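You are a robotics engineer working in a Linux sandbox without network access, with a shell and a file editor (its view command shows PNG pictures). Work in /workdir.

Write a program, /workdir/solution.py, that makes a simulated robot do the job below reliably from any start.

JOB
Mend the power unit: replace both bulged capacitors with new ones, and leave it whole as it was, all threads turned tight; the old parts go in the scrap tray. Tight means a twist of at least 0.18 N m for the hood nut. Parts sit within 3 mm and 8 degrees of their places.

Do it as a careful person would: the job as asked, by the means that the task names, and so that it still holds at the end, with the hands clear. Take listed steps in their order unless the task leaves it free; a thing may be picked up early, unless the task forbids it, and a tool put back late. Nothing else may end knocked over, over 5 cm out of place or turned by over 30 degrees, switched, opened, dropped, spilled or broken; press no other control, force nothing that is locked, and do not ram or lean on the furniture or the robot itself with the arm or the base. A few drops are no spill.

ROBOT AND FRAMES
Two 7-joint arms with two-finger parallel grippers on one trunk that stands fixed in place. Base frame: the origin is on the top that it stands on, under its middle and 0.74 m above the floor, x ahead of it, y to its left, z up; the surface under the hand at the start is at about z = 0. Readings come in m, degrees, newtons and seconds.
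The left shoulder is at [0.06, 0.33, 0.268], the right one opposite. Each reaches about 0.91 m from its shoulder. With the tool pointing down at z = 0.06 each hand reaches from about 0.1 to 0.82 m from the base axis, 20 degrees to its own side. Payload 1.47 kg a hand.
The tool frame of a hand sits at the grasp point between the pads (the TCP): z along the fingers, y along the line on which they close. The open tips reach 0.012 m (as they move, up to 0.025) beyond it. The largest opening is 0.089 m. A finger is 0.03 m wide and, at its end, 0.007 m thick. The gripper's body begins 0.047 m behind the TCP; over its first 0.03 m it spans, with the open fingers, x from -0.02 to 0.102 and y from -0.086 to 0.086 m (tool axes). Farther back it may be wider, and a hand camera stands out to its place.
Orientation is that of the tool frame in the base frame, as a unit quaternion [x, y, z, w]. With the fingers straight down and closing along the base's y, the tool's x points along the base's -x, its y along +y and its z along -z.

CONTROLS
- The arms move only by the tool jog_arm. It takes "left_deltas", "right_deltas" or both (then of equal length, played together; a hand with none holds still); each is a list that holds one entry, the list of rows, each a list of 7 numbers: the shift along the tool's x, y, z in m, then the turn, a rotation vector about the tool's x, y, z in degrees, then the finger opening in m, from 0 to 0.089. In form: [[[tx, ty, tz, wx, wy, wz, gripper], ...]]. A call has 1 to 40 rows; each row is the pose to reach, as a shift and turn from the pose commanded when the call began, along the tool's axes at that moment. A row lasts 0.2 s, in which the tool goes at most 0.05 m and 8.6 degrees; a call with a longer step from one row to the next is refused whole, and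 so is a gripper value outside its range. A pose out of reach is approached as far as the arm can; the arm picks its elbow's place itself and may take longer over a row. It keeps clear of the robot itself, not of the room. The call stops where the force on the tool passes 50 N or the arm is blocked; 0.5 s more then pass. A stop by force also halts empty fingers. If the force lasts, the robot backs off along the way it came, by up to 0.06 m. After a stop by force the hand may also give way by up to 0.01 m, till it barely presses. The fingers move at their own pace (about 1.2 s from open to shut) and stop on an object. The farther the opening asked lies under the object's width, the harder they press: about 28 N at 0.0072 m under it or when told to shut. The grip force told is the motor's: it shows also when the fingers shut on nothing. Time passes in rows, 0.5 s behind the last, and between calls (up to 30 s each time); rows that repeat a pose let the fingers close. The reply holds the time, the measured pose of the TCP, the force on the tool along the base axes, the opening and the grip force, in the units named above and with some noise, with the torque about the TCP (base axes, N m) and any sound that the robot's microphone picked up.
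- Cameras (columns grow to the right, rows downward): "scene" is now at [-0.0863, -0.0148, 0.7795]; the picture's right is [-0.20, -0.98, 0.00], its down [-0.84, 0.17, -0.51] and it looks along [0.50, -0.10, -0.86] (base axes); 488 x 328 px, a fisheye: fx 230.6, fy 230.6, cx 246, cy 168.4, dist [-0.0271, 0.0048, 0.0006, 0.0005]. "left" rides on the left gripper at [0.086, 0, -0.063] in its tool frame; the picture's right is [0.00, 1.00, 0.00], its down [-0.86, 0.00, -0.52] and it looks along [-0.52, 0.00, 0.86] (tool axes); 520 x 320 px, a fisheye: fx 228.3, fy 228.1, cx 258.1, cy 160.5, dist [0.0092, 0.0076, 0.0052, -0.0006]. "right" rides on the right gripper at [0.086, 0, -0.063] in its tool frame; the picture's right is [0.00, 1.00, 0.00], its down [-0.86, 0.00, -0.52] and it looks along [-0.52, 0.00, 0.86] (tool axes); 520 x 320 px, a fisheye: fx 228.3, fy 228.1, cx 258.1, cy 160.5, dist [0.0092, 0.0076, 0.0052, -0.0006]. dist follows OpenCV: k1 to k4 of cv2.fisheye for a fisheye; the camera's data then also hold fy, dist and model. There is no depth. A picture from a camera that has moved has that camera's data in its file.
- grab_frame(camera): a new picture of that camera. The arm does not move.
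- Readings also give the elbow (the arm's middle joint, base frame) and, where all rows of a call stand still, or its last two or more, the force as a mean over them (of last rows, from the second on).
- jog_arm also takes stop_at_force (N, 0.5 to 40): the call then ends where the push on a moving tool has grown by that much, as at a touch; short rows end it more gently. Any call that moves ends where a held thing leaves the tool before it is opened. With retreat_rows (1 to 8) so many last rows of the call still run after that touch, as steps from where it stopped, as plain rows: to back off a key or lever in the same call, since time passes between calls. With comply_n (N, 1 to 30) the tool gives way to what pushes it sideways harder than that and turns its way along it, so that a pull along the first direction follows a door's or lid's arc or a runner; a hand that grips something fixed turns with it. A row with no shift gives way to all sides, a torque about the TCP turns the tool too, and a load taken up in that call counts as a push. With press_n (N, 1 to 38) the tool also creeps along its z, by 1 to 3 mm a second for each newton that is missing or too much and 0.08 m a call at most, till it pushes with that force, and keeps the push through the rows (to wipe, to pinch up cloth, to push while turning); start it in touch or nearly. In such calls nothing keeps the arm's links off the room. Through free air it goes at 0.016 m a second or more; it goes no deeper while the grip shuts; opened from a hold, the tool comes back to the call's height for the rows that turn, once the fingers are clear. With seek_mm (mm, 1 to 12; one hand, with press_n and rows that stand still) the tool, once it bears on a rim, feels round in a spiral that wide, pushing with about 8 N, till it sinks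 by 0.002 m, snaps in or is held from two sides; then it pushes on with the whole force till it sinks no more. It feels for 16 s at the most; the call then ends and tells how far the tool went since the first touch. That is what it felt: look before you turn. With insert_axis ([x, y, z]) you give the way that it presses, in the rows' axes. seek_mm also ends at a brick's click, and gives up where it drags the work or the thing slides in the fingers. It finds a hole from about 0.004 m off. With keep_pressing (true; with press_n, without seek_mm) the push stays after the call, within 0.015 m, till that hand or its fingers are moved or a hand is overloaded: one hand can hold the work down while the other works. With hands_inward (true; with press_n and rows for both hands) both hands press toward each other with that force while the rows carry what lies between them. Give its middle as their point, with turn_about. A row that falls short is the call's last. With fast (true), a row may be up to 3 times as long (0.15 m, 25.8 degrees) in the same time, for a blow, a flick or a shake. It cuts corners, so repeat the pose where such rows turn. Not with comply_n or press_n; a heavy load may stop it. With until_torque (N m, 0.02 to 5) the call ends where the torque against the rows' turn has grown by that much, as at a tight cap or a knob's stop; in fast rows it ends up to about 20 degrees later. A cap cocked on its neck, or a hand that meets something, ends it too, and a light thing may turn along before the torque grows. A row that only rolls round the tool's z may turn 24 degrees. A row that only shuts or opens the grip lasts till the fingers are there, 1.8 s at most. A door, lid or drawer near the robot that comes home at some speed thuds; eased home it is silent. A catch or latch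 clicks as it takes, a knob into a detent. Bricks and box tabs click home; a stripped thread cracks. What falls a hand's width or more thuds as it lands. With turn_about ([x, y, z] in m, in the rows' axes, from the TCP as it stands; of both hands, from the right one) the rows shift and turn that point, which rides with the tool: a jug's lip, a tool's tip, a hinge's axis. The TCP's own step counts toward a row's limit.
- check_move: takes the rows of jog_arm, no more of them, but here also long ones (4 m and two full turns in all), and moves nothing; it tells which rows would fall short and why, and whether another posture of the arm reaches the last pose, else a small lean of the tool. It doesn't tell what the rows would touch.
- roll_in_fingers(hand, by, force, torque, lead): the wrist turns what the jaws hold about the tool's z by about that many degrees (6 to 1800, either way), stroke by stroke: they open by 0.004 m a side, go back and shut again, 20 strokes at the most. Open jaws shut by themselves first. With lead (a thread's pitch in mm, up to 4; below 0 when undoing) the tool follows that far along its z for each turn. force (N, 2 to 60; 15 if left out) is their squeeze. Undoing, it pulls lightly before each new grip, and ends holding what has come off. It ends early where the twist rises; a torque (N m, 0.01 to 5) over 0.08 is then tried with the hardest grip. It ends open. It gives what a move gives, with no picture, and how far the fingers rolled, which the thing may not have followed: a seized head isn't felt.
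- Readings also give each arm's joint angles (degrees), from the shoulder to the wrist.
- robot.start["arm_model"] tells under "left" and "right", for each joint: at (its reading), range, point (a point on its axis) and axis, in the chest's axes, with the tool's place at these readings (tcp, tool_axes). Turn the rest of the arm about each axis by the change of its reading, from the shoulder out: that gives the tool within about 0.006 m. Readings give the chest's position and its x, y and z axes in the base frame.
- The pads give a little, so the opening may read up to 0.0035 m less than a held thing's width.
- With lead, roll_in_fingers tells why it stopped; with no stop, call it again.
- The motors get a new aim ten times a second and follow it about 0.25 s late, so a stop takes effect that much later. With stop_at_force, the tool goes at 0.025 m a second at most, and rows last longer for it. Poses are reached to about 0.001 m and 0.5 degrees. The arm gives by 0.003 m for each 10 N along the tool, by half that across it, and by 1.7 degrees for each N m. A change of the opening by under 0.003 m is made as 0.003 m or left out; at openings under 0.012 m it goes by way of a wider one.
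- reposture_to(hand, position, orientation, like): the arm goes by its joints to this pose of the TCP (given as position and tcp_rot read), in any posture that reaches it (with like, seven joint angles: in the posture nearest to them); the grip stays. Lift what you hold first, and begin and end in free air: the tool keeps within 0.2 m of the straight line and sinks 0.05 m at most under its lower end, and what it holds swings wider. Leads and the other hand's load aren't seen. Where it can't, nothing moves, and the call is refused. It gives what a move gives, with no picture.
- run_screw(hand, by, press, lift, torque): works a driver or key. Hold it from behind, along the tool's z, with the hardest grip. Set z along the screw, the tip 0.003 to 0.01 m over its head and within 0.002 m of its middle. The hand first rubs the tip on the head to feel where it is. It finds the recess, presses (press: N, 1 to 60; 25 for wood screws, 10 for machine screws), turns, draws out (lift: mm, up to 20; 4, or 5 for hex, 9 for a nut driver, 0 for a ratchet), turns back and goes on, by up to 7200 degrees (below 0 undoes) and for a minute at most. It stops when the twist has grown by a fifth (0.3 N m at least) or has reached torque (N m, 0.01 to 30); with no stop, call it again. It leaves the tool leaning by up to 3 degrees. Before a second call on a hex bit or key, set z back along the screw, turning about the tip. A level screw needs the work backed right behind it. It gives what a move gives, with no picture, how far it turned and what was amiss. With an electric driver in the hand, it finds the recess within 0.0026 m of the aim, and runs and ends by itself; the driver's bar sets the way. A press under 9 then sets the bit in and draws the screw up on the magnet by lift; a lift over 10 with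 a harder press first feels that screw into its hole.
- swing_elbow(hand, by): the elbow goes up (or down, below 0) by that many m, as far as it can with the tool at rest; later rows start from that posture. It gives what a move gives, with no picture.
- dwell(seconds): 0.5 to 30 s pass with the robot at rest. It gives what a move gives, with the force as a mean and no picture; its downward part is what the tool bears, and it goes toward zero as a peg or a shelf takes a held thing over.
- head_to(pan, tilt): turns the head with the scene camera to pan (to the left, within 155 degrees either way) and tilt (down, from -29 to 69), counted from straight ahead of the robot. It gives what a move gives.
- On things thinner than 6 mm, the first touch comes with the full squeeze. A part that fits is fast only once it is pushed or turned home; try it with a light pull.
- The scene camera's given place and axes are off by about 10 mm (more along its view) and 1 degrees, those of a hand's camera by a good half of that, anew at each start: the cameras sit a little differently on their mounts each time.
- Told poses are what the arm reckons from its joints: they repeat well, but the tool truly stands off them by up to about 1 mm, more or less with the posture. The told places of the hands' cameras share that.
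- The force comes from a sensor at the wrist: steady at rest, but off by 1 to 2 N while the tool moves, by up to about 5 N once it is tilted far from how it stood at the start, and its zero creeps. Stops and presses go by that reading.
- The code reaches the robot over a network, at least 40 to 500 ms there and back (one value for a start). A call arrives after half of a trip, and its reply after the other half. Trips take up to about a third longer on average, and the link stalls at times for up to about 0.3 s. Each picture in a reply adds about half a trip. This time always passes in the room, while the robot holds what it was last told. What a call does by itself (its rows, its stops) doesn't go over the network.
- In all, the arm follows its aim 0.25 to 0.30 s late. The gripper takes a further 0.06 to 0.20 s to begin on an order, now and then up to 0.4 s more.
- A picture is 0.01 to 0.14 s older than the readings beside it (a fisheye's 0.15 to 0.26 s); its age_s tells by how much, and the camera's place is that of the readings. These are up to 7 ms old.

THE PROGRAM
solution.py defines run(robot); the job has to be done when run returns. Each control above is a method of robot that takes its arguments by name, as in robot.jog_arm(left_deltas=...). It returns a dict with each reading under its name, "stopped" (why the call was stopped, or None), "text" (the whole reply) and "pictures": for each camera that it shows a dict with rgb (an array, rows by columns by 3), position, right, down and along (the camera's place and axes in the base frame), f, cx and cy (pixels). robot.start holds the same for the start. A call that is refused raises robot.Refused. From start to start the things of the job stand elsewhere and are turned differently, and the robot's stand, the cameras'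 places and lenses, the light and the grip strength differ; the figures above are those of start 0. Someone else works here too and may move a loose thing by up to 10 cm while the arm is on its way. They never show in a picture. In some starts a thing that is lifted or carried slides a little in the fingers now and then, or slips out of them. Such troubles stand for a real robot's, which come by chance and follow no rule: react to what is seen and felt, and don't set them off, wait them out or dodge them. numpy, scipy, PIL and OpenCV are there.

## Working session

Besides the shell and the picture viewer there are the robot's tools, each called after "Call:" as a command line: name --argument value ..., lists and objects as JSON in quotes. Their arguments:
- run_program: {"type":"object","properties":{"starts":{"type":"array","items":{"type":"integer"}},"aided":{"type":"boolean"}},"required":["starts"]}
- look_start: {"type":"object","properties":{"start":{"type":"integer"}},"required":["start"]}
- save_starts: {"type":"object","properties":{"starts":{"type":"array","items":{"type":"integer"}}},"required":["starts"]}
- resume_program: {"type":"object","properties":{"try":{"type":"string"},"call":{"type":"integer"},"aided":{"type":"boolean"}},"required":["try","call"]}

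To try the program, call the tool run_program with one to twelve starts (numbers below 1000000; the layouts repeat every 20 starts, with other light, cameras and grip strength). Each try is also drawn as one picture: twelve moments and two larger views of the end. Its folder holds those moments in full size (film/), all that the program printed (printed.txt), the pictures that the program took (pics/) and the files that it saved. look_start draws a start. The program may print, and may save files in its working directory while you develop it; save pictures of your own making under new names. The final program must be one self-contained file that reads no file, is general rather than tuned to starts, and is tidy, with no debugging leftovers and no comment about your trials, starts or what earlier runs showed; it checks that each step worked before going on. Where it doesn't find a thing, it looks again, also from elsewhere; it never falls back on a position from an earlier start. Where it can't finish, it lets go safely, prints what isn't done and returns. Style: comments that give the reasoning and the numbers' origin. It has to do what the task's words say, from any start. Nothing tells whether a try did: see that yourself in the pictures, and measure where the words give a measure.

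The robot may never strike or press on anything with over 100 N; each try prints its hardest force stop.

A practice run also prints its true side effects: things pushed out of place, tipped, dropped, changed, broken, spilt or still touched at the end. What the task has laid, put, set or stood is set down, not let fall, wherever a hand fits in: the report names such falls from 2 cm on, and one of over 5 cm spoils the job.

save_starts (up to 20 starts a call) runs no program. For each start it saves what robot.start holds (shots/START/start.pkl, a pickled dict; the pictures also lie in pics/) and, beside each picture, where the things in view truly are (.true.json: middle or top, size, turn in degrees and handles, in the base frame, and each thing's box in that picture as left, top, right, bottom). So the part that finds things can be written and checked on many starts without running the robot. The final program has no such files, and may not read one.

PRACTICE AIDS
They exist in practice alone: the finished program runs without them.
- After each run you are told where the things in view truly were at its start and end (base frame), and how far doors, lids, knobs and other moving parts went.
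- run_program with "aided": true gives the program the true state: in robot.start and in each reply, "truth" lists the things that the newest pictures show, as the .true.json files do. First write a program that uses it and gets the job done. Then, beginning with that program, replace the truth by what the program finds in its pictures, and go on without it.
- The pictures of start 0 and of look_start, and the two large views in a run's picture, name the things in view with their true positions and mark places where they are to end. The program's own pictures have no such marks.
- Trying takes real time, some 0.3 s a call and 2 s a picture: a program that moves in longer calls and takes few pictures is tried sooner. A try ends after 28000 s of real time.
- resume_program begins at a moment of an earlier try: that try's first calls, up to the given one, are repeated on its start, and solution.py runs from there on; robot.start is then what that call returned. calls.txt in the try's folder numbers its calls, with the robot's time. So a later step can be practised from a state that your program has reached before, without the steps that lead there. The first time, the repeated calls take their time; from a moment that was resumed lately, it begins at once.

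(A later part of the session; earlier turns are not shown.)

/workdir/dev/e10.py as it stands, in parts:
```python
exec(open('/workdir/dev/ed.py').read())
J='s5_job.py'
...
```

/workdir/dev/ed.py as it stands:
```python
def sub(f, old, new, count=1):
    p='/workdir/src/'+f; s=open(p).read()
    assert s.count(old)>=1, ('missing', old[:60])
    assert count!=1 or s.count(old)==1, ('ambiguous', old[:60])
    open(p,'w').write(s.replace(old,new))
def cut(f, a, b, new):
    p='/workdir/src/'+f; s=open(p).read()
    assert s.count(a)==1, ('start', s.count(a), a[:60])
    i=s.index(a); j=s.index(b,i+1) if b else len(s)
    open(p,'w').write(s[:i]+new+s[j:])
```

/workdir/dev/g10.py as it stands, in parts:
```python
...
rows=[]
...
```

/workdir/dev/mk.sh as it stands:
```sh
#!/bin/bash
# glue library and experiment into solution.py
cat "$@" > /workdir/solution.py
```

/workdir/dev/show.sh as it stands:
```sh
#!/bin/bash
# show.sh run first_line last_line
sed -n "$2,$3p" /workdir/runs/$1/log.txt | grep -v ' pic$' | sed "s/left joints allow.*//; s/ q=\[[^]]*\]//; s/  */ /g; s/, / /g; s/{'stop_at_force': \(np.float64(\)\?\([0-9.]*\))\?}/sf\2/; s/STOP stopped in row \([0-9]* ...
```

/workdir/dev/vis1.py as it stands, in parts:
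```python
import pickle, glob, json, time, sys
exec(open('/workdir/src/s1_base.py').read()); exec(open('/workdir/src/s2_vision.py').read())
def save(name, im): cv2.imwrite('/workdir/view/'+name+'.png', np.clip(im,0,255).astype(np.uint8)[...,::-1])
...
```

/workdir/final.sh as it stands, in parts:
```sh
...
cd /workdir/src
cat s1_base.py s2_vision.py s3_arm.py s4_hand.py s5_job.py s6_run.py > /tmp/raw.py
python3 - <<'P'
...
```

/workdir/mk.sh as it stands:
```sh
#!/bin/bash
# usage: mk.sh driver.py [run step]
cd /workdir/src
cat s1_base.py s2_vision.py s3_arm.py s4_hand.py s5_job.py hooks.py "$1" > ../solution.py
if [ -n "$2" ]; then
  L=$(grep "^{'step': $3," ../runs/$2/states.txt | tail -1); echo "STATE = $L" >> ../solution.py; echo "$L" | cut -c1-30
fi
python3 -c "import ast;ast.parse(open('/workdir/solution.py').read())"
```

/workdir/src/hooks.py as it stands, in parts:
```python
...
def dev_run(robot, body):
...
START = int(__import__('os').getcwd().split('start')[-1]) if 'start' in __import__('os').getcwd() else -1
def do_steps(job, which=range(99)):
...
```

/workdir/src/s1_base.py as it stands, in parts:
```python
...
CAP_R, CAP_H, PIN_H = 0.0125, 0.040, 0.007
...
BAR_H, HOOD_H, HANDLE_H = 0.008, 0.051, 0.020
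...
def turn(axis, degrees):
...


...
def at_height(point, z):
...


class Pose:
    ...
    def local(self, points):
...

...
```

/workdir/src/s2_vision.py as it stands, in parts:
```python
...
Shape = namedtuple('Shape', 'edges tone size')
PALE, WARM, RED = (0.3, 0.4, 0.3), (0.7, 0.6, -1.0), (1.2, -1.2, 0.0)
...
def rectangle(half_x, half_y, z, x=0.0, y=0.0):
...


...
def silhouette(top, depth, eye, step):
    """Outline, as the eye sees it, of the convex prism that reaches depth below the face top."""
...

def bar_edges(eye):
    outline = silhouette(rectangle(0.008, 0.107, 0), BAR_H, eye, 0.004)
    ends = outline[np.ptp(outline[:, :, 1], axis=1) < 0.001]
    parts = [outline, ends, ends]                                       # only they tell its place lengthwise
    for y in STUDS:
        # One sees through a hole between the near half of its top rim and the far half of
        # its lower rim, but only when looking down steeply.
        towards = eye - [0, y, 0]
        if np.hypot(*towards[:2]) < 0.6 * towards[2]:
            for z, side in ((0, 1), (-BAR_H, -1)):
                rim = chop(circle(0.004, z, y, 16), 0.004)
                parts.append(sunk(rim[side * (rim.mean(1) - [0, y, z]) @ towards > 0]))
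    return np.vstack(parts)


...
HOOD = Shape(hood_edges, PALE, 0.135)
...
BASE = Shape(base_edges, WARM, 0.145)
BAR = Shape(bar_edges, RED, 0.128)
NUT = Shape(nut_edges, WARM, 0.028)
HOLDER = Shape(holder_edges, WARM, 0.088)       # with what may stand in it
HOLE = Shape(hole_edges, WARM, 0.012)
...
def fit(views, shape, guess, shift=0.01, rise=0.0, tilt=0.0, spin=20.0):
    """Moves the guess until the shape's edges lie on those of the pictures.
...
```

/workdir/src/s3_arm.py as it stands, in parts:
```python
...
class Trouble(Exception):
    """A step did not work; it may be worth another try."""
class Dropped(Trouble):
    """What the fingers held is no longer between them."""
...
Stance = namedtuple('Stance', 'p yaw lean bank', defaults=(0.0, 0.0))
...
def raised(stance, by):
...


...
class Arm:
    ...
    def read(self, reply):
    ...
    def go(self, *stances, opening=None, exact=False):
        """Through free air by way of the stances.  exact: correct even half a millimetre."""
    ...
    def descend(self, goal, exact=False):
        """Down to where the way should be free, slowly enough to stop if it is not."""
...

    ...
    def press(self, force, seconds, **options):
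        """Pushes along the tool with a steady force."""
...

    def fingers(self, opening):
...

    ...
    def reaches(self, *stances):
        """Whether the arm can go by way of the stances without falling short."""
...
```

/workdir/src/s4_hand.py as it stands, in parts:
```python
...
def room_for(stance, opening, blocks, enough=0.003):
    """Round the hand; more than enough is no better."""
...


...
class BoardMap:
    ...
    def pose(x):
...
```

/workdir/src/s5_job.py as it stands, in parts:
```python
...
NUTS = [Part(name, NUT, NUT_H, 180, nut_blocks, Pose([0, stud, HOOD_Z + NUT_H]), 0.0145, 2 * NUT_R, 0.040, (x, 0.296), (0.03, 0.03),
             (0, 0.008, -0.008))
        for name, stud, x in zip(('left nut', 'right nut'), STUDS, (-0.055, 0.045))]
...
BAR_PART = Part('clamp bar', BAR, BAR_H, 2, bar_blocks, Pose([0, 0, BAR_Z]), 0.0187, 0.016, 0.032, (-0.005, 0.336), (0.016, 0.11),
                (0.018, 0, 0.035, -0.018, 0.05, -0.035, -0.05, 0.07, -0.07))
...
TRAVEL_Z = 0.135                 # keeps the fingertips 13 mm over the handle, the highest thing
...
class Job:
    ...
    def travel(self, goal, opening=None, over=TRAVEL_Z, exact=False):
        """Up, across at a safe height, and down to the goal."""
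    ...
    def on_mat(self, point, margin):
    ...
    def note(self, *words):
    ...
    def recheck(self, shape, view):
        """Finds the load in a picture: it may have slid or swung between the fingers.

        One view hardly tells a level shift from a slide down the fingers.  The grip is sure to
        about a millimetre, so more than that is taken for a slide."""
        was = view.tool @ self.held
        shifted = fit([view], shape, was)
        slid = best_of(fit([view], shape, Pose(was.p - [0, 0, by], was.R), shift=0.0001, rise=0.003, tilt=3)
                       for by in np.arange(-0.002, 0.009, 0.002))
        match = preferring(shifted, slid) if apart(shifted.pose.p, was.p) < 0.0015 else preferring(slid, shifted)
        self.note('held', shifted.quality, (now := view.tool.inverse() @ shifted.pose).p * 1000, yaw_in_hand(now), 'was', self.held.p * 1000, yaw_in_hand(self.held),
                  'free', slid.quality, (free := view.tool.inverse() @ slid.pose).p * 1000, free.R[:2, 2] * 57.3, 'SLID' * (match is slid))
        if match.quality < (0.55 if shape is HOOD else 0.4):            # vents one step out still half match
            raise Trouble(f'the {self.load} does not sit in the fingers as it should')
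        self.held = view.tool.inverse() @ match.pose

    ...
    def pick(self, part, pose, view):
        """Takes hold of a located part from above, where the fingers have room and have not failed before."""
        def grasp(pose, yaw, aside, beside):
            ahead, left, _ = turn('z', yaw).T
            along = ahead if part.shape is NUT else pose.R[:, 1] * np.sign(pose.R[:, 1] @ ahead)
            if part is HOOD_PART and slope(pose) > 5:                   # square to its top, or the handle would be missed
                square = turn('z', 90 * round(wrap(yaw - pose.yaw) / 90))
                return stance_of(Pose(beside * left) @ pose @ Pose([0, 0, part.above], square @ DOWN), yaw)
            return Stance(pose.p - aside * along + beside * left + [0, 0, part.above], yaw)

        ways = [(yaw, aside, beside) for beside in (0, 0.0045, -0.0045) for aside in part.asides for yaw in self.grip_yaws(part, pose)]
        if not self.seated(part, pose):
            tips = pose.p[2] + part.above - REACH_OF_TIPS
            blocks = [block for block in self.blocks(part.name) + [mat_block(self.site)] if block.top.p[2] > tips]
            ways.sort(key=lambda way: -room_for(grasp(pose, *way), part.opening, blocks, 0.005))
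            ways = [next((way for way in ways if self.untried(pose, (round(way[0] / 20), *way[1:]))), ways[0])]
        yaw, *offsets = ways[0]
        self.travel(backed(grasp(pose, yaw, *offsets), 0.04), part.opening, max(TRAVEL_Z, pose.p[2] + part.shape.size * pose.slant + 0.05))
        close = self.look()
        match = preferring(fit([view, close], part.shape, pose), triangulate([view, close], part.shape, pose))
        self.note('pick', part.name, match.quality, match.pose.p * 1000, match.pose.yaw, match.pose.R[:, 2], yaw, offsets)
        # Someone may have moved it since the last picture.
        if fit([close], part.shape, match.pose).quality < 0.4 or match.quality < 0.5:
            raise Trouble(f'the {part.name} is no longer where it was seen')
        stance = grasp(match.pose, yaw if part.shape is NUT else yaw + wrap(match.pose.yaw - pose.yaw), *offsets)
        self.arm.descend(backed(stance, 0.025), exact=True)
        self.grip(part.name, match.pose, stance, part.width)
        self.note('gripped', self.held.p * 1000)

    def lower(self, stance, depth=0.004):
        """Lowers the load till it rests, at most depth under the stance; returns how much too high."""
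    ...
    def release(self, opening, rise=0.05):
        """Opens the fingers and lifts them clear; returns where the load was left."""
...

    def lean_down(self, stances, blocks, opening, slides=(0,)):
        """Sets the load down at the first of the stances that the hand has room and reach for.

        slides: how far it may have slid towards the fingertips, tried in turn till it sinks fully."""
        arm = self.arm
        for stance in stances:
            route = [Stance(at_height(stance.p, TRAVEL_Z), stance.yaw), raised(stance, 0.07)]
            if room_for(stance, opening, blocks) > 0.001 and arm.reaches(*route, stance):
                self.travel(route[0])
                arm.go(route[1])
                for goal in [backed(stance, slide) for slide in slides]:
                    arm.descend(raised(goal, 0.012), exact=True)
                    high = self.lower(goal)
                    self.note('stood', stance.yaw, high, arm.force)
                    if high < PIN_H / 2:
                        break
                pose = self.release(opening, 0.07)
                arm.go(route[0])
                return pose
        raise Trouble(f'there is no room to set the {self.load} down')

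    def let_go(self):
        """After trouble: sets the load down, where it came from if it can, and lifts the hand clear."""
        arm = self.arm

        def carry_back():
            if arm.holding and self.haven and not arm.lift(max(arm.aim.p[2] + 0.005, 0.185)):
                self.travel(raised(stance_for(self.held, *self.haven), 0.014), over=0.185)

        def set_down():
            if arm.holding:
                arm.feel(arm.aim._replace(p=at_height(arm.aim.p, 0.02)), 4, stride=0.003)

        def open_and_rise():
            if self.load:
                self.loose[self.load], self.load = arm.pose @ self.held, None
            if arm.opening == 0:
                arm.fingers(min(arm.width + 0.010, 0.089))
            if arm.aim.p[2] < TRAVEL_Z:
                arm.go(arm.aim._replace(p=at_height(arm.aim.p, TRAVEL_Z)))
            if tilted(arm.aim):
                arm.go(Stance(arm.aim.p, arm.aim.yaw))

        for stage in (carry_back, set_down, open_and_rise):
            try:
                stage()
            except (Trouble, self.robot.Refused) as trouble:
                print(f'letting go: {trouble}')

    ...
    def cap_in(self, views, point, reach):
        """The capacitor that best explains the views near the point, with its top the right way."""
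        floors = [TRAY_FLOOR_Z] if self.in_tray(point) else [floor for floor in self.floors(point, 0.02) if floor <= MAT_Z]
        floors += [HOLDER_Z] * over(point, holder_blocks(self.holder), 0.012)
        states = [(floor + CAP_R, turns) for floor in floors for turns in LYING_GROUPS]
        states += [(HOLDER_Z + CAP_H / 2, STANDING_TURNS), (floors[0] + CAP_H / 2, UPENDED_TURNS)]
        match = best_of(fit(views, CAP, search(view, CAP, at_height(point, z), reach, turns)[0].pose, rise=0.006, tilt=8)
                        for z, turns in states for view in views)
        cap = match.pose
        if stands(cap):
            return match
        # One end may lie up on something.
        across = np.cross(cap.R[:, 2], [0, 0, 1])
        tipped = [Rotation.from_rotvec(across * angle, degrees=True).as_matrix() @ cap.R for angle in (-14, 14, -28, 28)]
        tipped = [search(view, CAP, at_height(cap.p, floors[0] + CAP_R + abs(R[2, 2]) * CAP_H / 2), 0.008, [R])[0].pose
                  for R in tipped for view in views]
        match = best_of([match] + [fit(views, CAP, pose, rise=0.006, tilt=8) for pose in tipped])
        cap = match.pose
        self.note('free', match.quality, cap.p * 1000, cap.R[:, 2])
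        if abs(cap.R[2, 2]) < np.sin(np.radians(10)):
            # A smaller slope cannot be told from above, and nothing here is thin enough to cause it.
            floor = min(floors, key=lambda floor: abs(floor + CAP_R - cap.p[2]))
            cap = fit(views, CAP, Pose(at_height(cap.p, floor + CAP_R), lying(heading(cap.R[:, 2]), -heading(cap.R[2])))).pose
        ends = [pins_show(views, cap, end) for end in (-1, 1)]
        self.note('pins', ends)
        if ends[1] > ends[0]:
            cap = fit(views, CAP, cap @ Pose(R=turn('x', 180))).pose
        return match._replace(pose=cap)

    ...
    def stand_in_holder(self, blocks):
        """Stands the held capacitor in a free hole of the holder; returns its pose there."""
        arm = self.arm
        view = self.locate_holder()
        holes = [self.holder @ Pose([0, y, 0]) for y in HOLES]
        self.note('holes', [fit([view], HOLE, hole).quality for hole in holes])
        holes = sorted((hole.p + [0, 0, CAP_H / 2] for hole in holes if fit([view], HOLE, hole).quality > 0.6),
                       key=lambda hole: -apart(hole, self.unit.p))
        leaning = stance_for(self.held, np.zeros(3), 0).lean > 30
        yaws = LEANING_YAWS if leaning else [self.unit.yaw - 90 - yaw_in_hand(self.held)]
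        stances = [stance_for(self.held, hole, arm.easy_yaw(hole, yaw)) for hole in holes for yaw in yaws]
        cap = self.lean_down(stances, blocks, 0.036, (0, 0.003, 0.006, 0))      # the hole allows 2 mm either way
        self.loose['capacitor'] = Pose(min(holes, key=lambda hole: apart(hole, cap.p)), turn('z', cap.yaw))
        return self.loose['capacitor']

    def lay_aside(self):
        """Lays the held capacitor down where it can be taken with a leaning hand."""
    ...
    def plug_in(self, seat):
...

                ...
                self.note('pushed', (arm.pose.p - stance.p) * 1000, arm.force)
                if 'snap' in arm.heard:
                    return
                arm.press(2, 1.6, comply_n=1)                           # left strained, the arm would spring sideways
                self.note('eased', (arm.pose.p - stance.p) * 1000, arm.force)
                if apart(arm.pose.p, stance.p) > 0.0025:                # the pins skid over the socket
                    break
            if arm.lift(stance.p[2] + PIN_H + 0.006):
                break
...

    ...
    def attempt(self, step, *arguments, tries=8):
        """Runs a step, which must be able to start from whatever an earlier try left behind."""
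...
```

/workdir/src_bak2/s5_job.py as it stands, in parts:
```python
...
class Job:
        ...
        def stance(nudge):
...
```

```bash
cd /workdir; python3 - <<'P'
exec(open('/workdir/dev/ed.py').read())
sub('s2_vision.py','''def bar_edges(eye):
    outline = silhouette(rectangle(0.008, 0.107, 0), BAR_H, eye, 0.004)
    ends = outline[np.ptp(outline[:, :, 1], axis=1) < 0.001]
    parts = [outline, ends, ends]                                       # only they tell its place lengthwise
''','''def bar_outline(eye):
    return silhouette(rectangle(0.008, 0.107, 0), BAR_H, eye, 0.004)


def bar_ends(eye):
    """Only they tell its place lengthwise."""
    outline = bar_outline(eye)
    return outline[np.ptp(outline[:, :, 1], axis=1) < 0.001]


def bar_edges(eye):
    parts = [bar_outline(eye)] + [bar_ends(eye)] * 2
''')
sub('s2_vision.py','''BAR = Shape(bar_edges, RED, 0.128)
''','''BAR = Shape(bar_edges, RED, 0.128)
BAR_ENDS = Shape(bar_ends, RED, 0.128)
''')
sub('s5_job.py','''        if fit([close], part.shape, match.pose).quality < 0.4 or match.quality < 0.5:
''','''        if match.quality < 0.5 or fit([close], part.shape, match.pose).quality < 0.4 \\
                or part is BAR_PART and fit([close], BAR_ENDS, match.pose).quality < 0.25:
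''')
sub('s5_job.py','''        if match.quality < (0.55 if shape is HOOD else 0.4):            # vents one step out still half match
''','''        if match.quality < (0.55 if shape in (HOOD, BAR) else 0.4):     # out of place lengthwise, these still half match
''')
sub('s5_job.py','''                if 'snap' in arm.heard:
                    return
                arm.press(2, 1.6, comply_n=1)                           # left strained, the arm would spring sideways
                self.note('eased', (arm.pose.p - stance.p) * 1000, arm.force)
''','''                arm.press(2, 1.6, comply_n=1)                           # left strained, the arm would spring sideways
                self.note('eased', (arm.pose.p - stance.p) * 1000, arm.force)
                if 'snap' in arm.heard:
                    return
''')
P
for d in runs/0*_start{18,38,58,78,98,118,138,158,178,198}; do [ -f $d/log.txt ] && { echo "# $d"; grep -h "^\* free\|^\* cap \|^\* stood" $d/log.txt | grep -v "^\* cap 0.[0-4]" | cut -c1-70 | head -9 | tr '\n' ';'; echo; }; done 2>/dev/null | tail -24; ls runs/031_start118; grep -h "^\* free" runs/0{2[0-9],3[01]}_start*/log.txt | sed 's/[][]/ /g' | awk '$3>0.6{z=$9<0?-$9:$9; printf "%.2f\n", z}' | sort | uniq -c | awk '{printf "%s:%s ",$2,$1}'
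```

```text
# runs/010_start38

# runs/013_start58

# runs/014_start58

# runs/015_start58

# runs/018_start78
* free 0.92 [ 205.31 -159.15   18.68] [-0.48  0.88  0.03];* cap 0.92 [ 205.39 -159.61   20.5 ] [ 0.48 -0.88 -0.  ] 28.82;* stood 150 0.0002613 [-0.2 -0.7  0.3];* free 0.82 [ 266.07 -252.41   24.95] [-0.38  0.9   0.2 ];* cap 0.82 [ 266.   -252.35   24.95] [ 0.38 -0.9  -0.2 ] -107.47;* free 0.88 [214.66 -24.23  19.8 ] [0.  1.  0.1];* cap 0.88 [214.88 -25.14  20.5 ] [-0. -1.  0.] 179.86;* stood 150 -0.0005584 [ 0.1 -1.2  0.1];
# runs/022_start118
* free 0.66 [409.81  -4.28  13.01] [-0.    1.    0.01];* cap 0.66 [408.49  -4.61  20.5 ] [ 0. -1.  0.] 0.005593;* free 0.64 [413.54  -6.94  13.51] [0.01 1.   0.08];* cap 0.64 [414.38  -7.05  20.5 ] [0.01 1.   0.  ] 179.44;* free 0.75 [411.4    0.11  11.29] [-0.    1.   -0.02];* cap 0.75 [410.87  -2.86  20.5 ] [ 0. -1.  0.] 0.21;
# runs/031_start118
* free 0.92 [ 204.44 -159.07   17.79] [-0.48  0.88  0.04];* cap 0.92 [ 204.39 -159.71   20.5 ] [ 0.48 -0.88 -0.  ] 28.39 False;* free 0.91 [ 197.38 -226.78   19.21] [-0.46  0.89  0.  ];* cap 0.91 [ 197.47 -226.73   20.5 ] [ 0.46 -0.89 -0.  ] 27.49 False;* stood 135.00 0.008913 [-0.1 -0.2  1.1];* stood 135.00 0.001195 [ 0.2 -0.3  0.5];* free 0.79 [ 265.57 -252.89   23.2 ] [-0.36  0.92  0.12];* cap 0.79 [ 266.01 -253.58   20.5 ] [ 0.36 -0.93 -0.  ] -158.64 False;* stood 150.00 0.009287 [ 0.  -0.1  1.1];
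# runs/024_start138
* free 0.90 [ 204.23 -158.78   18.42] [-0.48  0.88  0.07];* cap 0.90 [ 204.6  -159.53   20.5 ] [ 0.48 -0.88 -0.  ] 28.51;* stood 150.00 0.0004777 [0.7 0.3 0. ];* free 0.45 [ 278.01 -208.66   18.31] [-0.    1.    0.01];* free 0.67 [ 215.61 -323.65   17.62] [ 0.99  0.07 -0.15];* cap 0.67 [ 215.97 -323.34   20.5 ] [-1.   -0.07 -0.  ] -85.99;* free 0.62 [ 216.62 -321.27   24.82] [ 0.99  0.08 -0.15];* cap 0.62 [ 216.27 -320.83   20.5 ] [-1.   -0.08 -0.  ] 94.53;* free 0.76 [ 295.27 -343.02   15.39] [-0.86  0.48 -0.16];
# runs/028_start178
* free 0.91 [ 204.54 -160.29   19.29] [-0.47  0.88 -0.05];* cap 0.91 [ 204.26 -159.79   20.5 ] [ 0.47 -0.88 -0.  ] 28.11 False;* free 0.90 [ 208.37 -159.06   18.38] [-0.41  0.91  0.06];* cap 0.90 [ 208.56 -159.72   20.5 ] [ 0.41 -0.91  0.  ] 24.39 False;* stood 150.00 -1.076e-05 [-0.6  0.5  0.1];* free 0.74 [ 264.37 -252.99   25.58] [-0.38  0.88  0.3 ];* cap 0.74 [ 264.35 -253.05   25.58] [ 0.38 -0.88 -0.3 ] -89.51 False;* free 0.88 [213.38 -27.7   20.52] [-0.    1.    0.08];* cap 0.88 [213.43 -28.39  20.5 ] [ 0. -1.  0.] -179.80 False;
calls.txt
film
film.png
log.txt
pics
printed.txt
solution.py
states.txt
views.pkl
-0.00:2 0.00:6 0.01:20 0.02:21 0.03:31 0.04:24 0.05:24 0.06:25 0.07:26 0.08:24 0.09:15 0.10:22 0.11:17 0.12:18 0.13:11 0.14:13 0.15:5 0.16:5 0.17:1 0.18:3 0.19:3 0.20:2 0.21:1 0.22:1 0.25:1 0.27:1 0.29:5 0.30:1 0.36:1 
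```

```bash
cd /workdir; python3 - <<'P'
exec(open('/workdir/dev/ed.py').read())
cut('s5_job.py','    def lean_down(self','    def let_go(self','''    def lean_down(self, stances, blocks, opening, shifts=(0,), home=np.inf):
        """Sets the load down at the first of the stances that the hand has room and reach for.

        It is let go at the first of the shifts where it sinks to within home; returns its pose, or None."""
        arm = self.arm
        for stance in stances:
            route = [Stance(at_height(stance.p, TRAVEL_Z), stance.yaw), raised(stance, 0.07)]
            if room_for(stance, opening, blocks) > 0.001 and arm.reaches(*route, stance):
                break
        else:
            raise Trouble(f'there is no room to set the {self.load} down')
        self.travel(route[0])
        arm.go(route[1])
        pose = None
        for shift in shifts:
            goal = stance._replace(p=stance.p + turn('z', stance.yaw) @ [shift, 0, 0])
            arm.descend(raised(goal, 0.012), exact=True)
            if self.lower(goal) < home:
                self.note('stood', stance.yaw, arm.pose.p[2] - goal.p[2], shift)
                pose = self.release(opening, 0.03)
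                break
            self.note('rim', stance.yaw, arm.pose.p[2] - goal.p[2], shift)
        arm.go(raised(goal, 0.07), route[0])
        return pose

''')
sub('s5_job.py','''        cap = self.lean_down(stances, blocks, 0.036, (0, 0.003, 0.006, 0))      # the hole allows 2 mm either way
''','''        # The hole allows 2 mm either way, but the capacitor may have slid or tipped in the fingers.
        cap = self.lean_down(stances, blocks, 0.036, (0, 0.003, -0.003, 0.006, -0.006), home=0.0045)
        if not cap:
            self.lay_aside()
            raise Trouble('the pins do not find the hole in the holder')
''')
P
dev/show.sh 031_start111 205 240; echo; dev/show.sh 031_start113 412 440
```

```text
* guesses ((0.90 119 [ 366. -246. 18.] False) (0.51 9 [ 325. -171. 28.] None) (0.45 4 [ 347. -257. 28.] False))
 [154] t=360.8 l13 p=[ 317.6 -245.9 124.9] yaw=-180.0 F=[0.7 -0.8 -0.2] w=0.0355 
 [156] t=364.3 l14 p=[ 366.4 -197. 124.8] yaw=89.8 F=[0.3 -0.8 -0.1] w=0.0355 
* free 0.94 [ 364.18 -245.49 15.56] [-0.89 0.45 0.03]
* pins (0.17 0.59)
* cap 0.94 [ 364. -245.2 12.5] [ 0.89 -0.45 -0. ] 63.19 False
* room True 0.003 0 0.037
 [158] check left hand would fall short: row 8 9 10 11 12 (row 8: the arm is stretched; short by 0.009 m and 3.0 degrees; no clear posture reaches the last pos
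* room False 0.003 0 0.037
 [159] check every row is in reach
 [160] t=374.6 l11 p=[ 363.9 -244.5 135.1] yaw=-207.0 F=[0.3 -0.3 -0.1] w=0.0355 
 [161] t=375.8 l3 p=[ 363.9 -244.7 76. ] yaw=-207.0 F=[0.4 -0.4 -0.2] w=0.0355 
* pregrasp 0.68 [-1.89 -0.72 0. ]
 [163] t=377.1 l2 p=[ 364.5 -244.9 56.4] yaw=-207.0 F=[0.4 -0.7 0.2] w=0.0355 
 [164] t=378.1 l2 p=[ 364. -244.7 56.7] yaw=-207.0 F=[0.4 -0.9 -0.1] w=0.0355 
 [165] t=380.1 l6 sf7 p=[ 364.2 -245.2 32.6] yaw=-207.0 F=[0.1 -0.1 0.7] w=0.0355 TOUCH r6
install cap: the fingers met something on the way down
 [166] t=381.4 l4 p=[ 364. -244.7 135.2] yaw=-207.0 F=[0.5 -0.4 -0.1] w=0.0355 
 [167] t=384.0 l10 p=[397.8 80.9 154.4] yaw=-269.8 F=[0.1 -0.7 -0.1] w=0.0355 
* sight 0.79 [ 0.1 -0.41 0. ] 0.02987
 [169] t=386.2 l7 p=[ 434.2 -115.2 134.3] yaw=-269.8 F=[-0.1 -0.4 -0.1] w=0.0355 
* locate tray 0.95 [ 433.9 -134.42 32. ] -0.11 [0. 0. 1.]
 [171] t=387.9 l5 p=[318.5 -91.7 135.1] yaw=90.0 F=[0.2 -0.6 -0.3] w=0.0355 
* locate holder 0.98 [ 318.29 -124.77 24. ] -0.12 [0. 0. 1.]
 [173] t=389.7 l5 p=[ 364.2 -202.6 159.7] yaw=-270.0 F=[0.6 -0.5 -0.6] w=0.0355 
* guesses ((0.90 120 [ 366. -246. 20.] False) (0.59 37 [ 320. -167. 13.] None))
 [175] t=397.7 l13 p=[ 317.3 -246.2 125.3] yaw=-180.2 F=[0.0 -0.4 -0.4] w=0.0355 
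 [177] t=401.2 l14 p=[ 365.9 -197.8 124.9] yaw=-270.0 F=[0.1 -0.7 -0.1] w=0.0355 

* locate hood 0.95 [395.04 304.19 59. ] 89.85 [-0. 0. 1.]
 [300] t=637.9 l13 p=[395.4 304.4 126.7] yaw=-180.3 F=[-0.2 -0.5 0.5] w=0.04 
* pick hood 0.89 [394.92 304.35 59. ] 89.88 [ 0. -0. 1.] 179.85 (0 0)
 [302] t=639.8 l4 sf8 p=[395.7 304.3 111.9] yaw=-180.3 F=[-0.1 0.0 0.2] w=0.04 
 [303] t=640.9 l2 p=[395.4 304.3 111.7] yaw=-180.3 F=[-0.2 -0.1 0.5] w=0.04 
 [304] t=642.0 l2 p=[395.4 304.3 111.7] yaw=-180.3 F=[-0.3 -0.1 0.5] w=0.04 
 [305] t=643.6 l5 sf7 p=[395.3 304.2 86.8] yaw=-180.3 F=[-0.3 -0.2 0.5] w=0.04 
 [306] t=645.1 l1 p=[395.3 304.3 87. ] yaw=-180.3 F=[-2.7 -0.4 7.3] w=0.0161 
* gripped [-0.32 0. 28. ]
 [307] t=646.5 l17 p=[394.5 299.1 183.9] yaw=-182.5 F=[-0.3 -0.2 0.0] w=0.0 STOP stopped in row 5 (left hand): the held thing left the tool; the commanded pose is now the
put back: the part slipped out of the fingers
 [308] t=647.8 l1 p=[394.8 298.9 184. ] yaw=-182.6 F=[-0.3 -0.2 0.1] w=0.0099 
 [309] t=651.1 l13 p=[393.8 244.9 238.9] yaw=89.9 F=[-0.2 -0.3 0.3] w=0.0099 
 [311] t=663.4 l5 p=[393.2 285.1 148.1] yaw=89.9 F=[-0.5 -0.3 0.4] w=0.0099 
* locate hood 0.97 [393.34 304.06 59.43] 89.91 [0. 0. 1.]
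* back hood [ -4.59 203.61 -17.57] 89.69
 [313] t=665.8 l7 p=[398.4 79.7 154.4] yaw=89.9 F=[-0.3 -0.1 0.3] w=0.0099 
* sight 0.80 [0.08 0.08 0. ] 0.03385
 [315] t=668.2 l7 p=[392.3 286. 147.4] yaw=90.0 lean=0.3 F=[-0.4 -0.5 0.5] w=0.0099 
 [316] t=669.3 l2 p=[394.4 285.2 149.5] yaw=90.0 F=[-0.2 -0.7 0.7] w=0.0099 
* locate hood 0.97 [393.48 304.14 59. ] 89.88 [-0. 0. 1.]
 [318] t=672.9 l13 p=[394. 303.9 127.8] yaw=-180.3 F=[-0.2 -0.4 0.2] w=0.04 
* pick hood 0.91 [393.51 304.19 59. ] 89.89 [-0. 0. 1.] 179.88 (0 0)
```

```bash
cd /workdir; dev/show.sh 031_start113 466 530;  W=130 dev/show.sh 031_start111 655 720
```

```text
* locate left nut 0.98 [344.32 395.78 21. ] 85.11 [0. 0. 1.]
 [339] t=706.0 l3 p=[344.5 396. 135.5] yaw=-269.8 F=[-0.4 -0.6 0.0] w=0.0397 
 [340] t=709.1 l12 sf8 p=[344.5 396. 76.1] yaw=-269.8 F=[-0.1 -0.4 0.4] w=0.0397 
* pick left nut 0.97 [344.31 396.05 21. ] 82.18 [-0. 0. 1.] 89.96 (0 0)
 [342] t=710.9 l4 sf8 p=[345.3 396.3 61.4] yaw=-269.8 F=[-0.5 -0.5 0.2] w=0.0397 
 [343] t=712.0 l2 p=[345.3 396.4 61.5] yaw=-269.8 F=[-0.4 -0.4 0.5] w=0.0397 
 [344] t=713.1 l2 p=[344.2 396.7 60.5] yaw=-269.8 F=[-0.2 -0.4 0.2] w=0.0397 
 [345] t=714.7 l5 sf7 p=[344.5 396.2 35.1] yaw=-269.8 F=[-0.4 -0.7 -0.2] w=0.0397 
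 [346] t=716.2 l1 p=[344.2 396.1 35.9] yaw=-269.8 F=[-0.2 -0.7 0.3] w=0.0279 
* gripped [ 0.11 0. 14.9 ]
* collar 0.52
 [348] t=718.0 l13 p=[347.9 382.8 139.8] yaw=-269.8 F=[-0.6 0.1 0.3] w=0.0 STOP stopped in row 5 (left hand): the held thing left the tool; the commanded pose is now the 
put back: the part slipped out of the fingers
 [349] t=719.3 l1 p=[348.2 382.7 139.9] yaw=-269.8 F=[-0.5 -0.3 0.3] w=0.0099 
 [350] t=720.8 l4 p=[347.9 429.1 134.8] yaw=-269.8 F=[-0.2 -0.7 0.4] w=0.0099 
* locate left nut 0.98 [337.8 394.67 21. ] 83.79 [0. 0. 1.]
* back left nut [-59.78 196.56 -69. ] 83.55
 [352] t=723.8 l10 p=[400.1 89. 205.6] yaw=-269.5 F=[0.1 -0.2 0.3] w=0.0099 
 [353] t=724.8 l2 p=[399.6 90.4 207.4] yaw=-269.8 F=[-0.6 -0.5 0.6] w=0.0099 
* sight 0.92 [0.67 0.23 0. ] 0.003009
 [355] t=728.0 l11 p=[338.8 442. 134.8] yaw=-269.8 F=[-0.3 -0.5 0.3] w=0.0099 
* locate left nut 0.98 [337.7 394.6 21. ] 85.28 [0. 0. 1.]
 [357] t=729.7 l3 p=[338.6 394.7 135.3] yaw=89.9 F=[-0.1 -0.2 0.4] w=0.04 
 [358] t=732.7 l12 sf8 p=[338.2 395.2 75.9] yaw=90.0 F=[-0.3 -0.3 0.4] w=0.04 
* pick left nut 0.97 [337.85 394.57 21. ] 81.92 [0. 0. 1.] 89.96 (0 0)
 [360] t=734.5 l4 sf8 p=[339.1 395.3 60.3] yaw=90.0 F=[-0.4 -0.5 0.8] w=0.04 
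 [361] t=735.6 l2 p=[339.1 395.4 60.5] yaw=90.0 F=[-0.4 -0.5 0.4] w=0.04 
 [362] t=736.7 l2 p=[337.6 394.4 60.6] yaw=90.0 F=[-0.2 -0.6 0.2] w=0.04 
 [363] t=738.4 l5 sf7 p=[337.4 394.4 35.9] yaw=90.0 F=[-0.3 -0.4 0.2] w=0.04 
 [364] t=739.9 l1 p=[337.5 394.4 36. ] yaw=90.0 F=[-0.2 -0.5 0.6] w=0.0276 
* gripped [-0.17 0. 15. ]
* collar 0.49
 [366] t=741.8 l13 p=[352.7 345.2 140.2] yaw=90.0 lean=-0.3 F=[0.0 -0.5 0.7] w=0.0 STOP stopped in row 6 (left hand): the held thing left the tool; the commanded pose is 
put back: the part slipped out of the fingers
 [367] t=743.1 l1 p=[352.5 345.2 140.1] yaw=89.8 F=[0.0 -0.3 0.5] w=0.0099 
 [368] t=744.6 l4 p=[352.6 392.1 135.6] yaw=90.0 F=[-0.1 -0.3 0.3] w=0.0099 
* locate left nut 0.09956 [340.71 359. 21. ] 89.54 [0. 0. 1.]
 [370] t=746.2 l3 p=[352.2 373.1 173.3] yaw=89.8 F=[0.1 -0.4 0.1] w=0.0099 
 [372] t=750.3 l4 p=[349.9 441.5 135.4] yaw=90.0 F=[-0.1 -0.6 0.5] w=0.0099 
* locate left nut 0.98 [350.24 395.73 21. ] 38.68 [-0. 0. 1.]
* back left nut [-48. 197.34 -69. ] 38.44
 [374] t=753.5 l11 p=[399.7 89.7 205.6] yaw=-269.5 lean=-0.3 F=[0.2 -0.6 0.2] w=0.0099 
 [375] t=754.6 l2 p=[400.6 90.2 207. ] yaw=89.8 F=[-0.2 -0.6 0.3] w=0.0099 
* sight 0.93 [-0.47 -0.41 -0. ] 0.01611
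 [377] t=757.8 l11 p=[351.6 443.3 134.8] yaw=89.9 F=[-0.1 -0.4 0.3] w=0.0099 
* locate left nut 0.98 [350.41 395.48 21. ] 39.73 [0. 0. 1.]
 [379] t=759.4 l3 p=[351.6 395.6 135.1] yaw=89.9 F=[0.0 0.0 0.2] w=0.04 
 [380] t=762.5 l12 sf8 p=[351.9 396. 75.5] yaw=89.9 F=[-0.3 -0.6 0.0] w=0.04 
* pick left nut 0.97 [350.37 395.2 21. ] 37.14 [-0. 0. 1.] 89.96 (0 0)
 [382] t=764.4 l4 sf8 p=[351.6 394.9 60.8] yaw=89.9 F=[0.0 -0.3 0.8] w=0.04 
 [383] t=765.4 l2 p=[351.8 395. 61.1] yaw=89.9 F=[-0.2 -0.5 0.8] w=0.04 
 [456] t=930.8 l2 p=[394.2 304.9 112. ] yaw=-180.3 F=[-0.1 -0.9 0.1] w=0.0401 
 [457] t=932.4 l5 sf7 p=[394.8 304.9 86.5] yaw=-180.3 F=[0.3 -1.0 -0.2] w=0.0401 
 [458] t=933.7 l1 p=[394.7 304.9 86.5] yaw=-179.9 F=[0.4 -0.5 1.0] w=0.0161 
* gripped [-0.27 0. 27.5 ]
== DROP hood [ -3. 204. 111.]
 [459] t=935.7 l3 p=[394.1 305.5 111.3] yaw=-180.0 F=[0.0 -0.2 -0.3] w=0.0 
put back: the part slipped out of the fingers
 [460] t=936.9 l1 p=[394.1 305.5 111.2] yaw=-179.9 F=[0.1 -0.3 -0.2] w=0.0101 
 [461] t=937.9 l2 p=[394.1 305.3 135.4] yaw=-179.9 F=[-0.1 -0.5 -0.1] w=0.0101 
 [462] t=941.0 l13 p=[394.1 265.6 240.5] yaw=-269.8 F=[-0.1 -0.4 -0.3] w=0.0101 
 [464] t=954.1 l5 p=[391.7 286.5 149. ] yaw=-269.8 F=[0.0 -0.5 0.1] w=0.0101 
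* locate hood 0.97 [391.78 304.64 59.01] 89.94 [0. 0. 1.]
* back hood [ -5.8 204.02 -17.99] 89.80
 [466] t=956.3 l7 p=[398.2 79.9 155.1] yaw=-269.8 F=[0.5 -0.9 -0.1] w=0.0101 
* sight 0.80 [ 1.11 -0.13 -0. ] 0.02063
 [468] t=958.5 l7 p=[391.4 286.4 148.6] yaw=-269.8 F=[0.1 -1.1 -0.2] w=0.0101 
* locate hood 0.97 [391.63 305.32 59. ] 89.98 [0. 0. 1.]
 [470] t=961.8 l13 p=[391. 305.4 126.7] yaw=-180.2 F=[0.3 -0.5 -0.1] w=0.0401 
* pick hood 0.90 [391.82 305.1 59. ] 89.89 [0. 0. 1.] 179.98 (0 0)
 [472] t=963.5 l4 sf8 p=[391. 305.3 112. ] yaw=-180.3 F=[0.0 -0.9 0.1] w=0.0401 
 [473] t=964.5 l2 p=[391.1 305.3 112.4] yaw=-180.3 F=[0.0 -1.0 0.1] w=0.0401 
 [474] t=965.5 l2 p=[392.5 304.5 111.5] yaw=-180.3 F=[-0.3 -0.7 0.0] w=0.0401 
 [475] t=967.1 l5 sf7 p=[392.4 304.6 86.7] yaw=-180.3 F=[0.0 -0.6 0.0] w=0.0401 
 [476] t=968.7 l1 p=[392.4 304.7 86.8] yaw=-180.2 F=[0.0 -0.7 0.0] w=0.0161 
* gripped [-0.53 0. 27.8 ]
 [477] t=972.7 l17 p=[399.4 99.4 184.6] yaw=-269.8 F=[0.0 -0.7 -3.0] w=0.0161 
 [478] t=973.6 l2 p=[399.4 100.3 176.4] yaw=-269.7 F=[-0.2 -0.8 -2.5] w=0.0161 
* held 0.68 [-0.22 0.13 27.8 ] -90.00 was [-0.53 0. 27.8 ] -89.89 free 0.72 [-0.38 0.15 28.39] [0.04 0.15] 
 [480] t=975.0 l2 p=[399.7 100.1 173.3] yaw=-269.7 F=[-0.1 -0.5 -2.3] w=0.0161 
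 [481] t=976.0 l2 p=[399.7 100.1 173.3] yaw=-269.7 F=[0.0 -0.7 -2.3] w=0.0161 
 [482] t=984.0 l37 sf3.5 p=[399.5 99.7 105.4] yaw=-269.7 F=[0.0 -0.5 -2.3] w=0.0161 TOUCH r37
* touch [ 0.19 -0.59 0.6 ] [ 0. -0.5 -2.3]
 [483] t=985.2 l1 p=[399.5 99.7 105.4] yaw=-269.7 F=[0.1 -0.6 -0.1] w=0.0396 
 [484] t=986.2 l2 p=[399.3 99.8 144.7] yaw=-269.7 F=[0.2 -0.9 -0.2] w=0.0396 
 [485] t=987.4 l3 p=[399. 81.7 167.6] yaw=89.8 F=[-0.1 -0.4 0.0] w=0.0396 
* locate hood 0.90 [399.18 99.94 77.6 ] 0.24 [-0. 0. 1.]
* back hood [-0. -0.57 0.6 ] 0.07954
== 13 put the left nut back 987.4
 [487] t=988.8 l3 p=[399. 89.3 206.6] yaw=-269.7 F=[0.0 -1.0 -0.2] w=0.0396 
* sight 0.95 [0.14 0.22 0. ] -0.0428
 [489] t=991.9 l11 p=[344. 443.6 134.8] yaw=90.0 F=[-0.1 -0.6 0.1] w=0.0396 
* locate left nut 0.99 [343.43 397.29 21. ] 98.37 [0. 0. 1.]
 [491] t=993.3 l3 p=[342.9 397.4 134.5] yaw=89.8 F=[-0.1 -0.4 -0.2] w=0.0396 
 [492] t=996.3 l12 sf8 p=[343.4 397.7 74.7] yaw=89.8 F=[0.1 -0.6 0.1] w=0.0396 
* pick left nut 0.97 [343.68 396.54 21. ] 100.50 [0. 0. 1.] 89.92 (0 0)
 [494] t=997.9 l4 sf8 p=[343.4 396.7 59.8] yaw=89.8 F=[0.3 -0.6 0.2] w=0.0396 
 [495] t=998.9 l2 p=[343.5 396.7 60. ] yaw=89.8 F=[0.3 -0.6 0.3] w=0.0396 
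 [496] t=999.9 l2 p=[343.5 396.7 60. ] yaw=89.8 F=[0.3 -0.7 0.3] w=0.0396 
 [497] t=1001.5 l5 sf7 p=[343.4 396.6 35.6] yaw=89.8 F=[0.2 -0.6 -0.1] w=0.0396 
 [498] t=1002.9 l1 p=[343.4 396.7 35.7] yaw=89.8 F=[0.3 -0.8 0.2] w=0.0281 
* gripped [ 0.14 0. 14.7 ]
* collar 0.46
 [500] t=1006.3 l13 p=[399.5 198.8 133.8] yaw=89.8 F=[0.1 -0.4 -0.4] w=0.0281 
 [501] t=1007.3 l2 p=[399.3 199.1 125.6] yaw=89.8 F=[0.0 -0.8 -0.7] w=0.0281 
```

```bash
cd /workdir; python3 - <<'P'
exec(open('/workdir/dev/ed.py').read())
sub('s5_job.py','''            floor = min(floors, key=lambda floor: abs(floor + CAP_R - cap.p[2]))
''','''            floors = [floor for floor in floors if floor > 0 or not self.on_mat(cap.p, -0.004)]
            floor = min(floors, key=lambda floor: abs(floor + CAP_R - cap.p[2]))
''')
P
cat > src/d_hood.py <<'P'
CAP_T, TRIES = 1000, 6
def body(job):
    rng = np.random.default_rng(START + 3)
    arm, play, want = job.arm, job.arm.play, [None]
    def faulty(rows, **options):
        bs = [job.unit.local(r[0].p)[1] for r in rows] if job.unit else [0]
        if want[0] is not None and job.load == 'hood' and arm.holding and min(bs) < want[0] < max(bs) and len(rows) < 33:
            k = int(np.argmin(np.abs(np.array(bs) - want[0]))); want[0] = None
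            print('== DROP', job.load, np.round(job.unit.local(rows[k][0].p) * 1000), round(rows[k][0].yaw))
            play(rows[:k] + [(rows[k][0], 0)] * 2 + [(rows[k][0], arm.holding + 0.012)] * 2 + [(rows[k][0], 0)], **options)
            arm.holding = None
            raise Dropped('the part slipped out of the fingers')
        return play(rows, **options)
    arm.play = faulty
    do_steps(job, range(3))
    if START % 3 == 0:
        job.attempt(job.take_off, NUTS[1]._replace(rest=(0.03, float(rng.uniform(0.19, 0.27)))))
    else:
        do_steps(job, [3])
    want[0] = rng.uniform(0.02, 0.17); do_steps(job, [4])
    want[0] = rng.uniform(0.02, 0.17); do_steps(job, [12])
def run(robot): dev_run(robot, body)
P
./mk.sh d_hood.py
```

```text
(no output)
```

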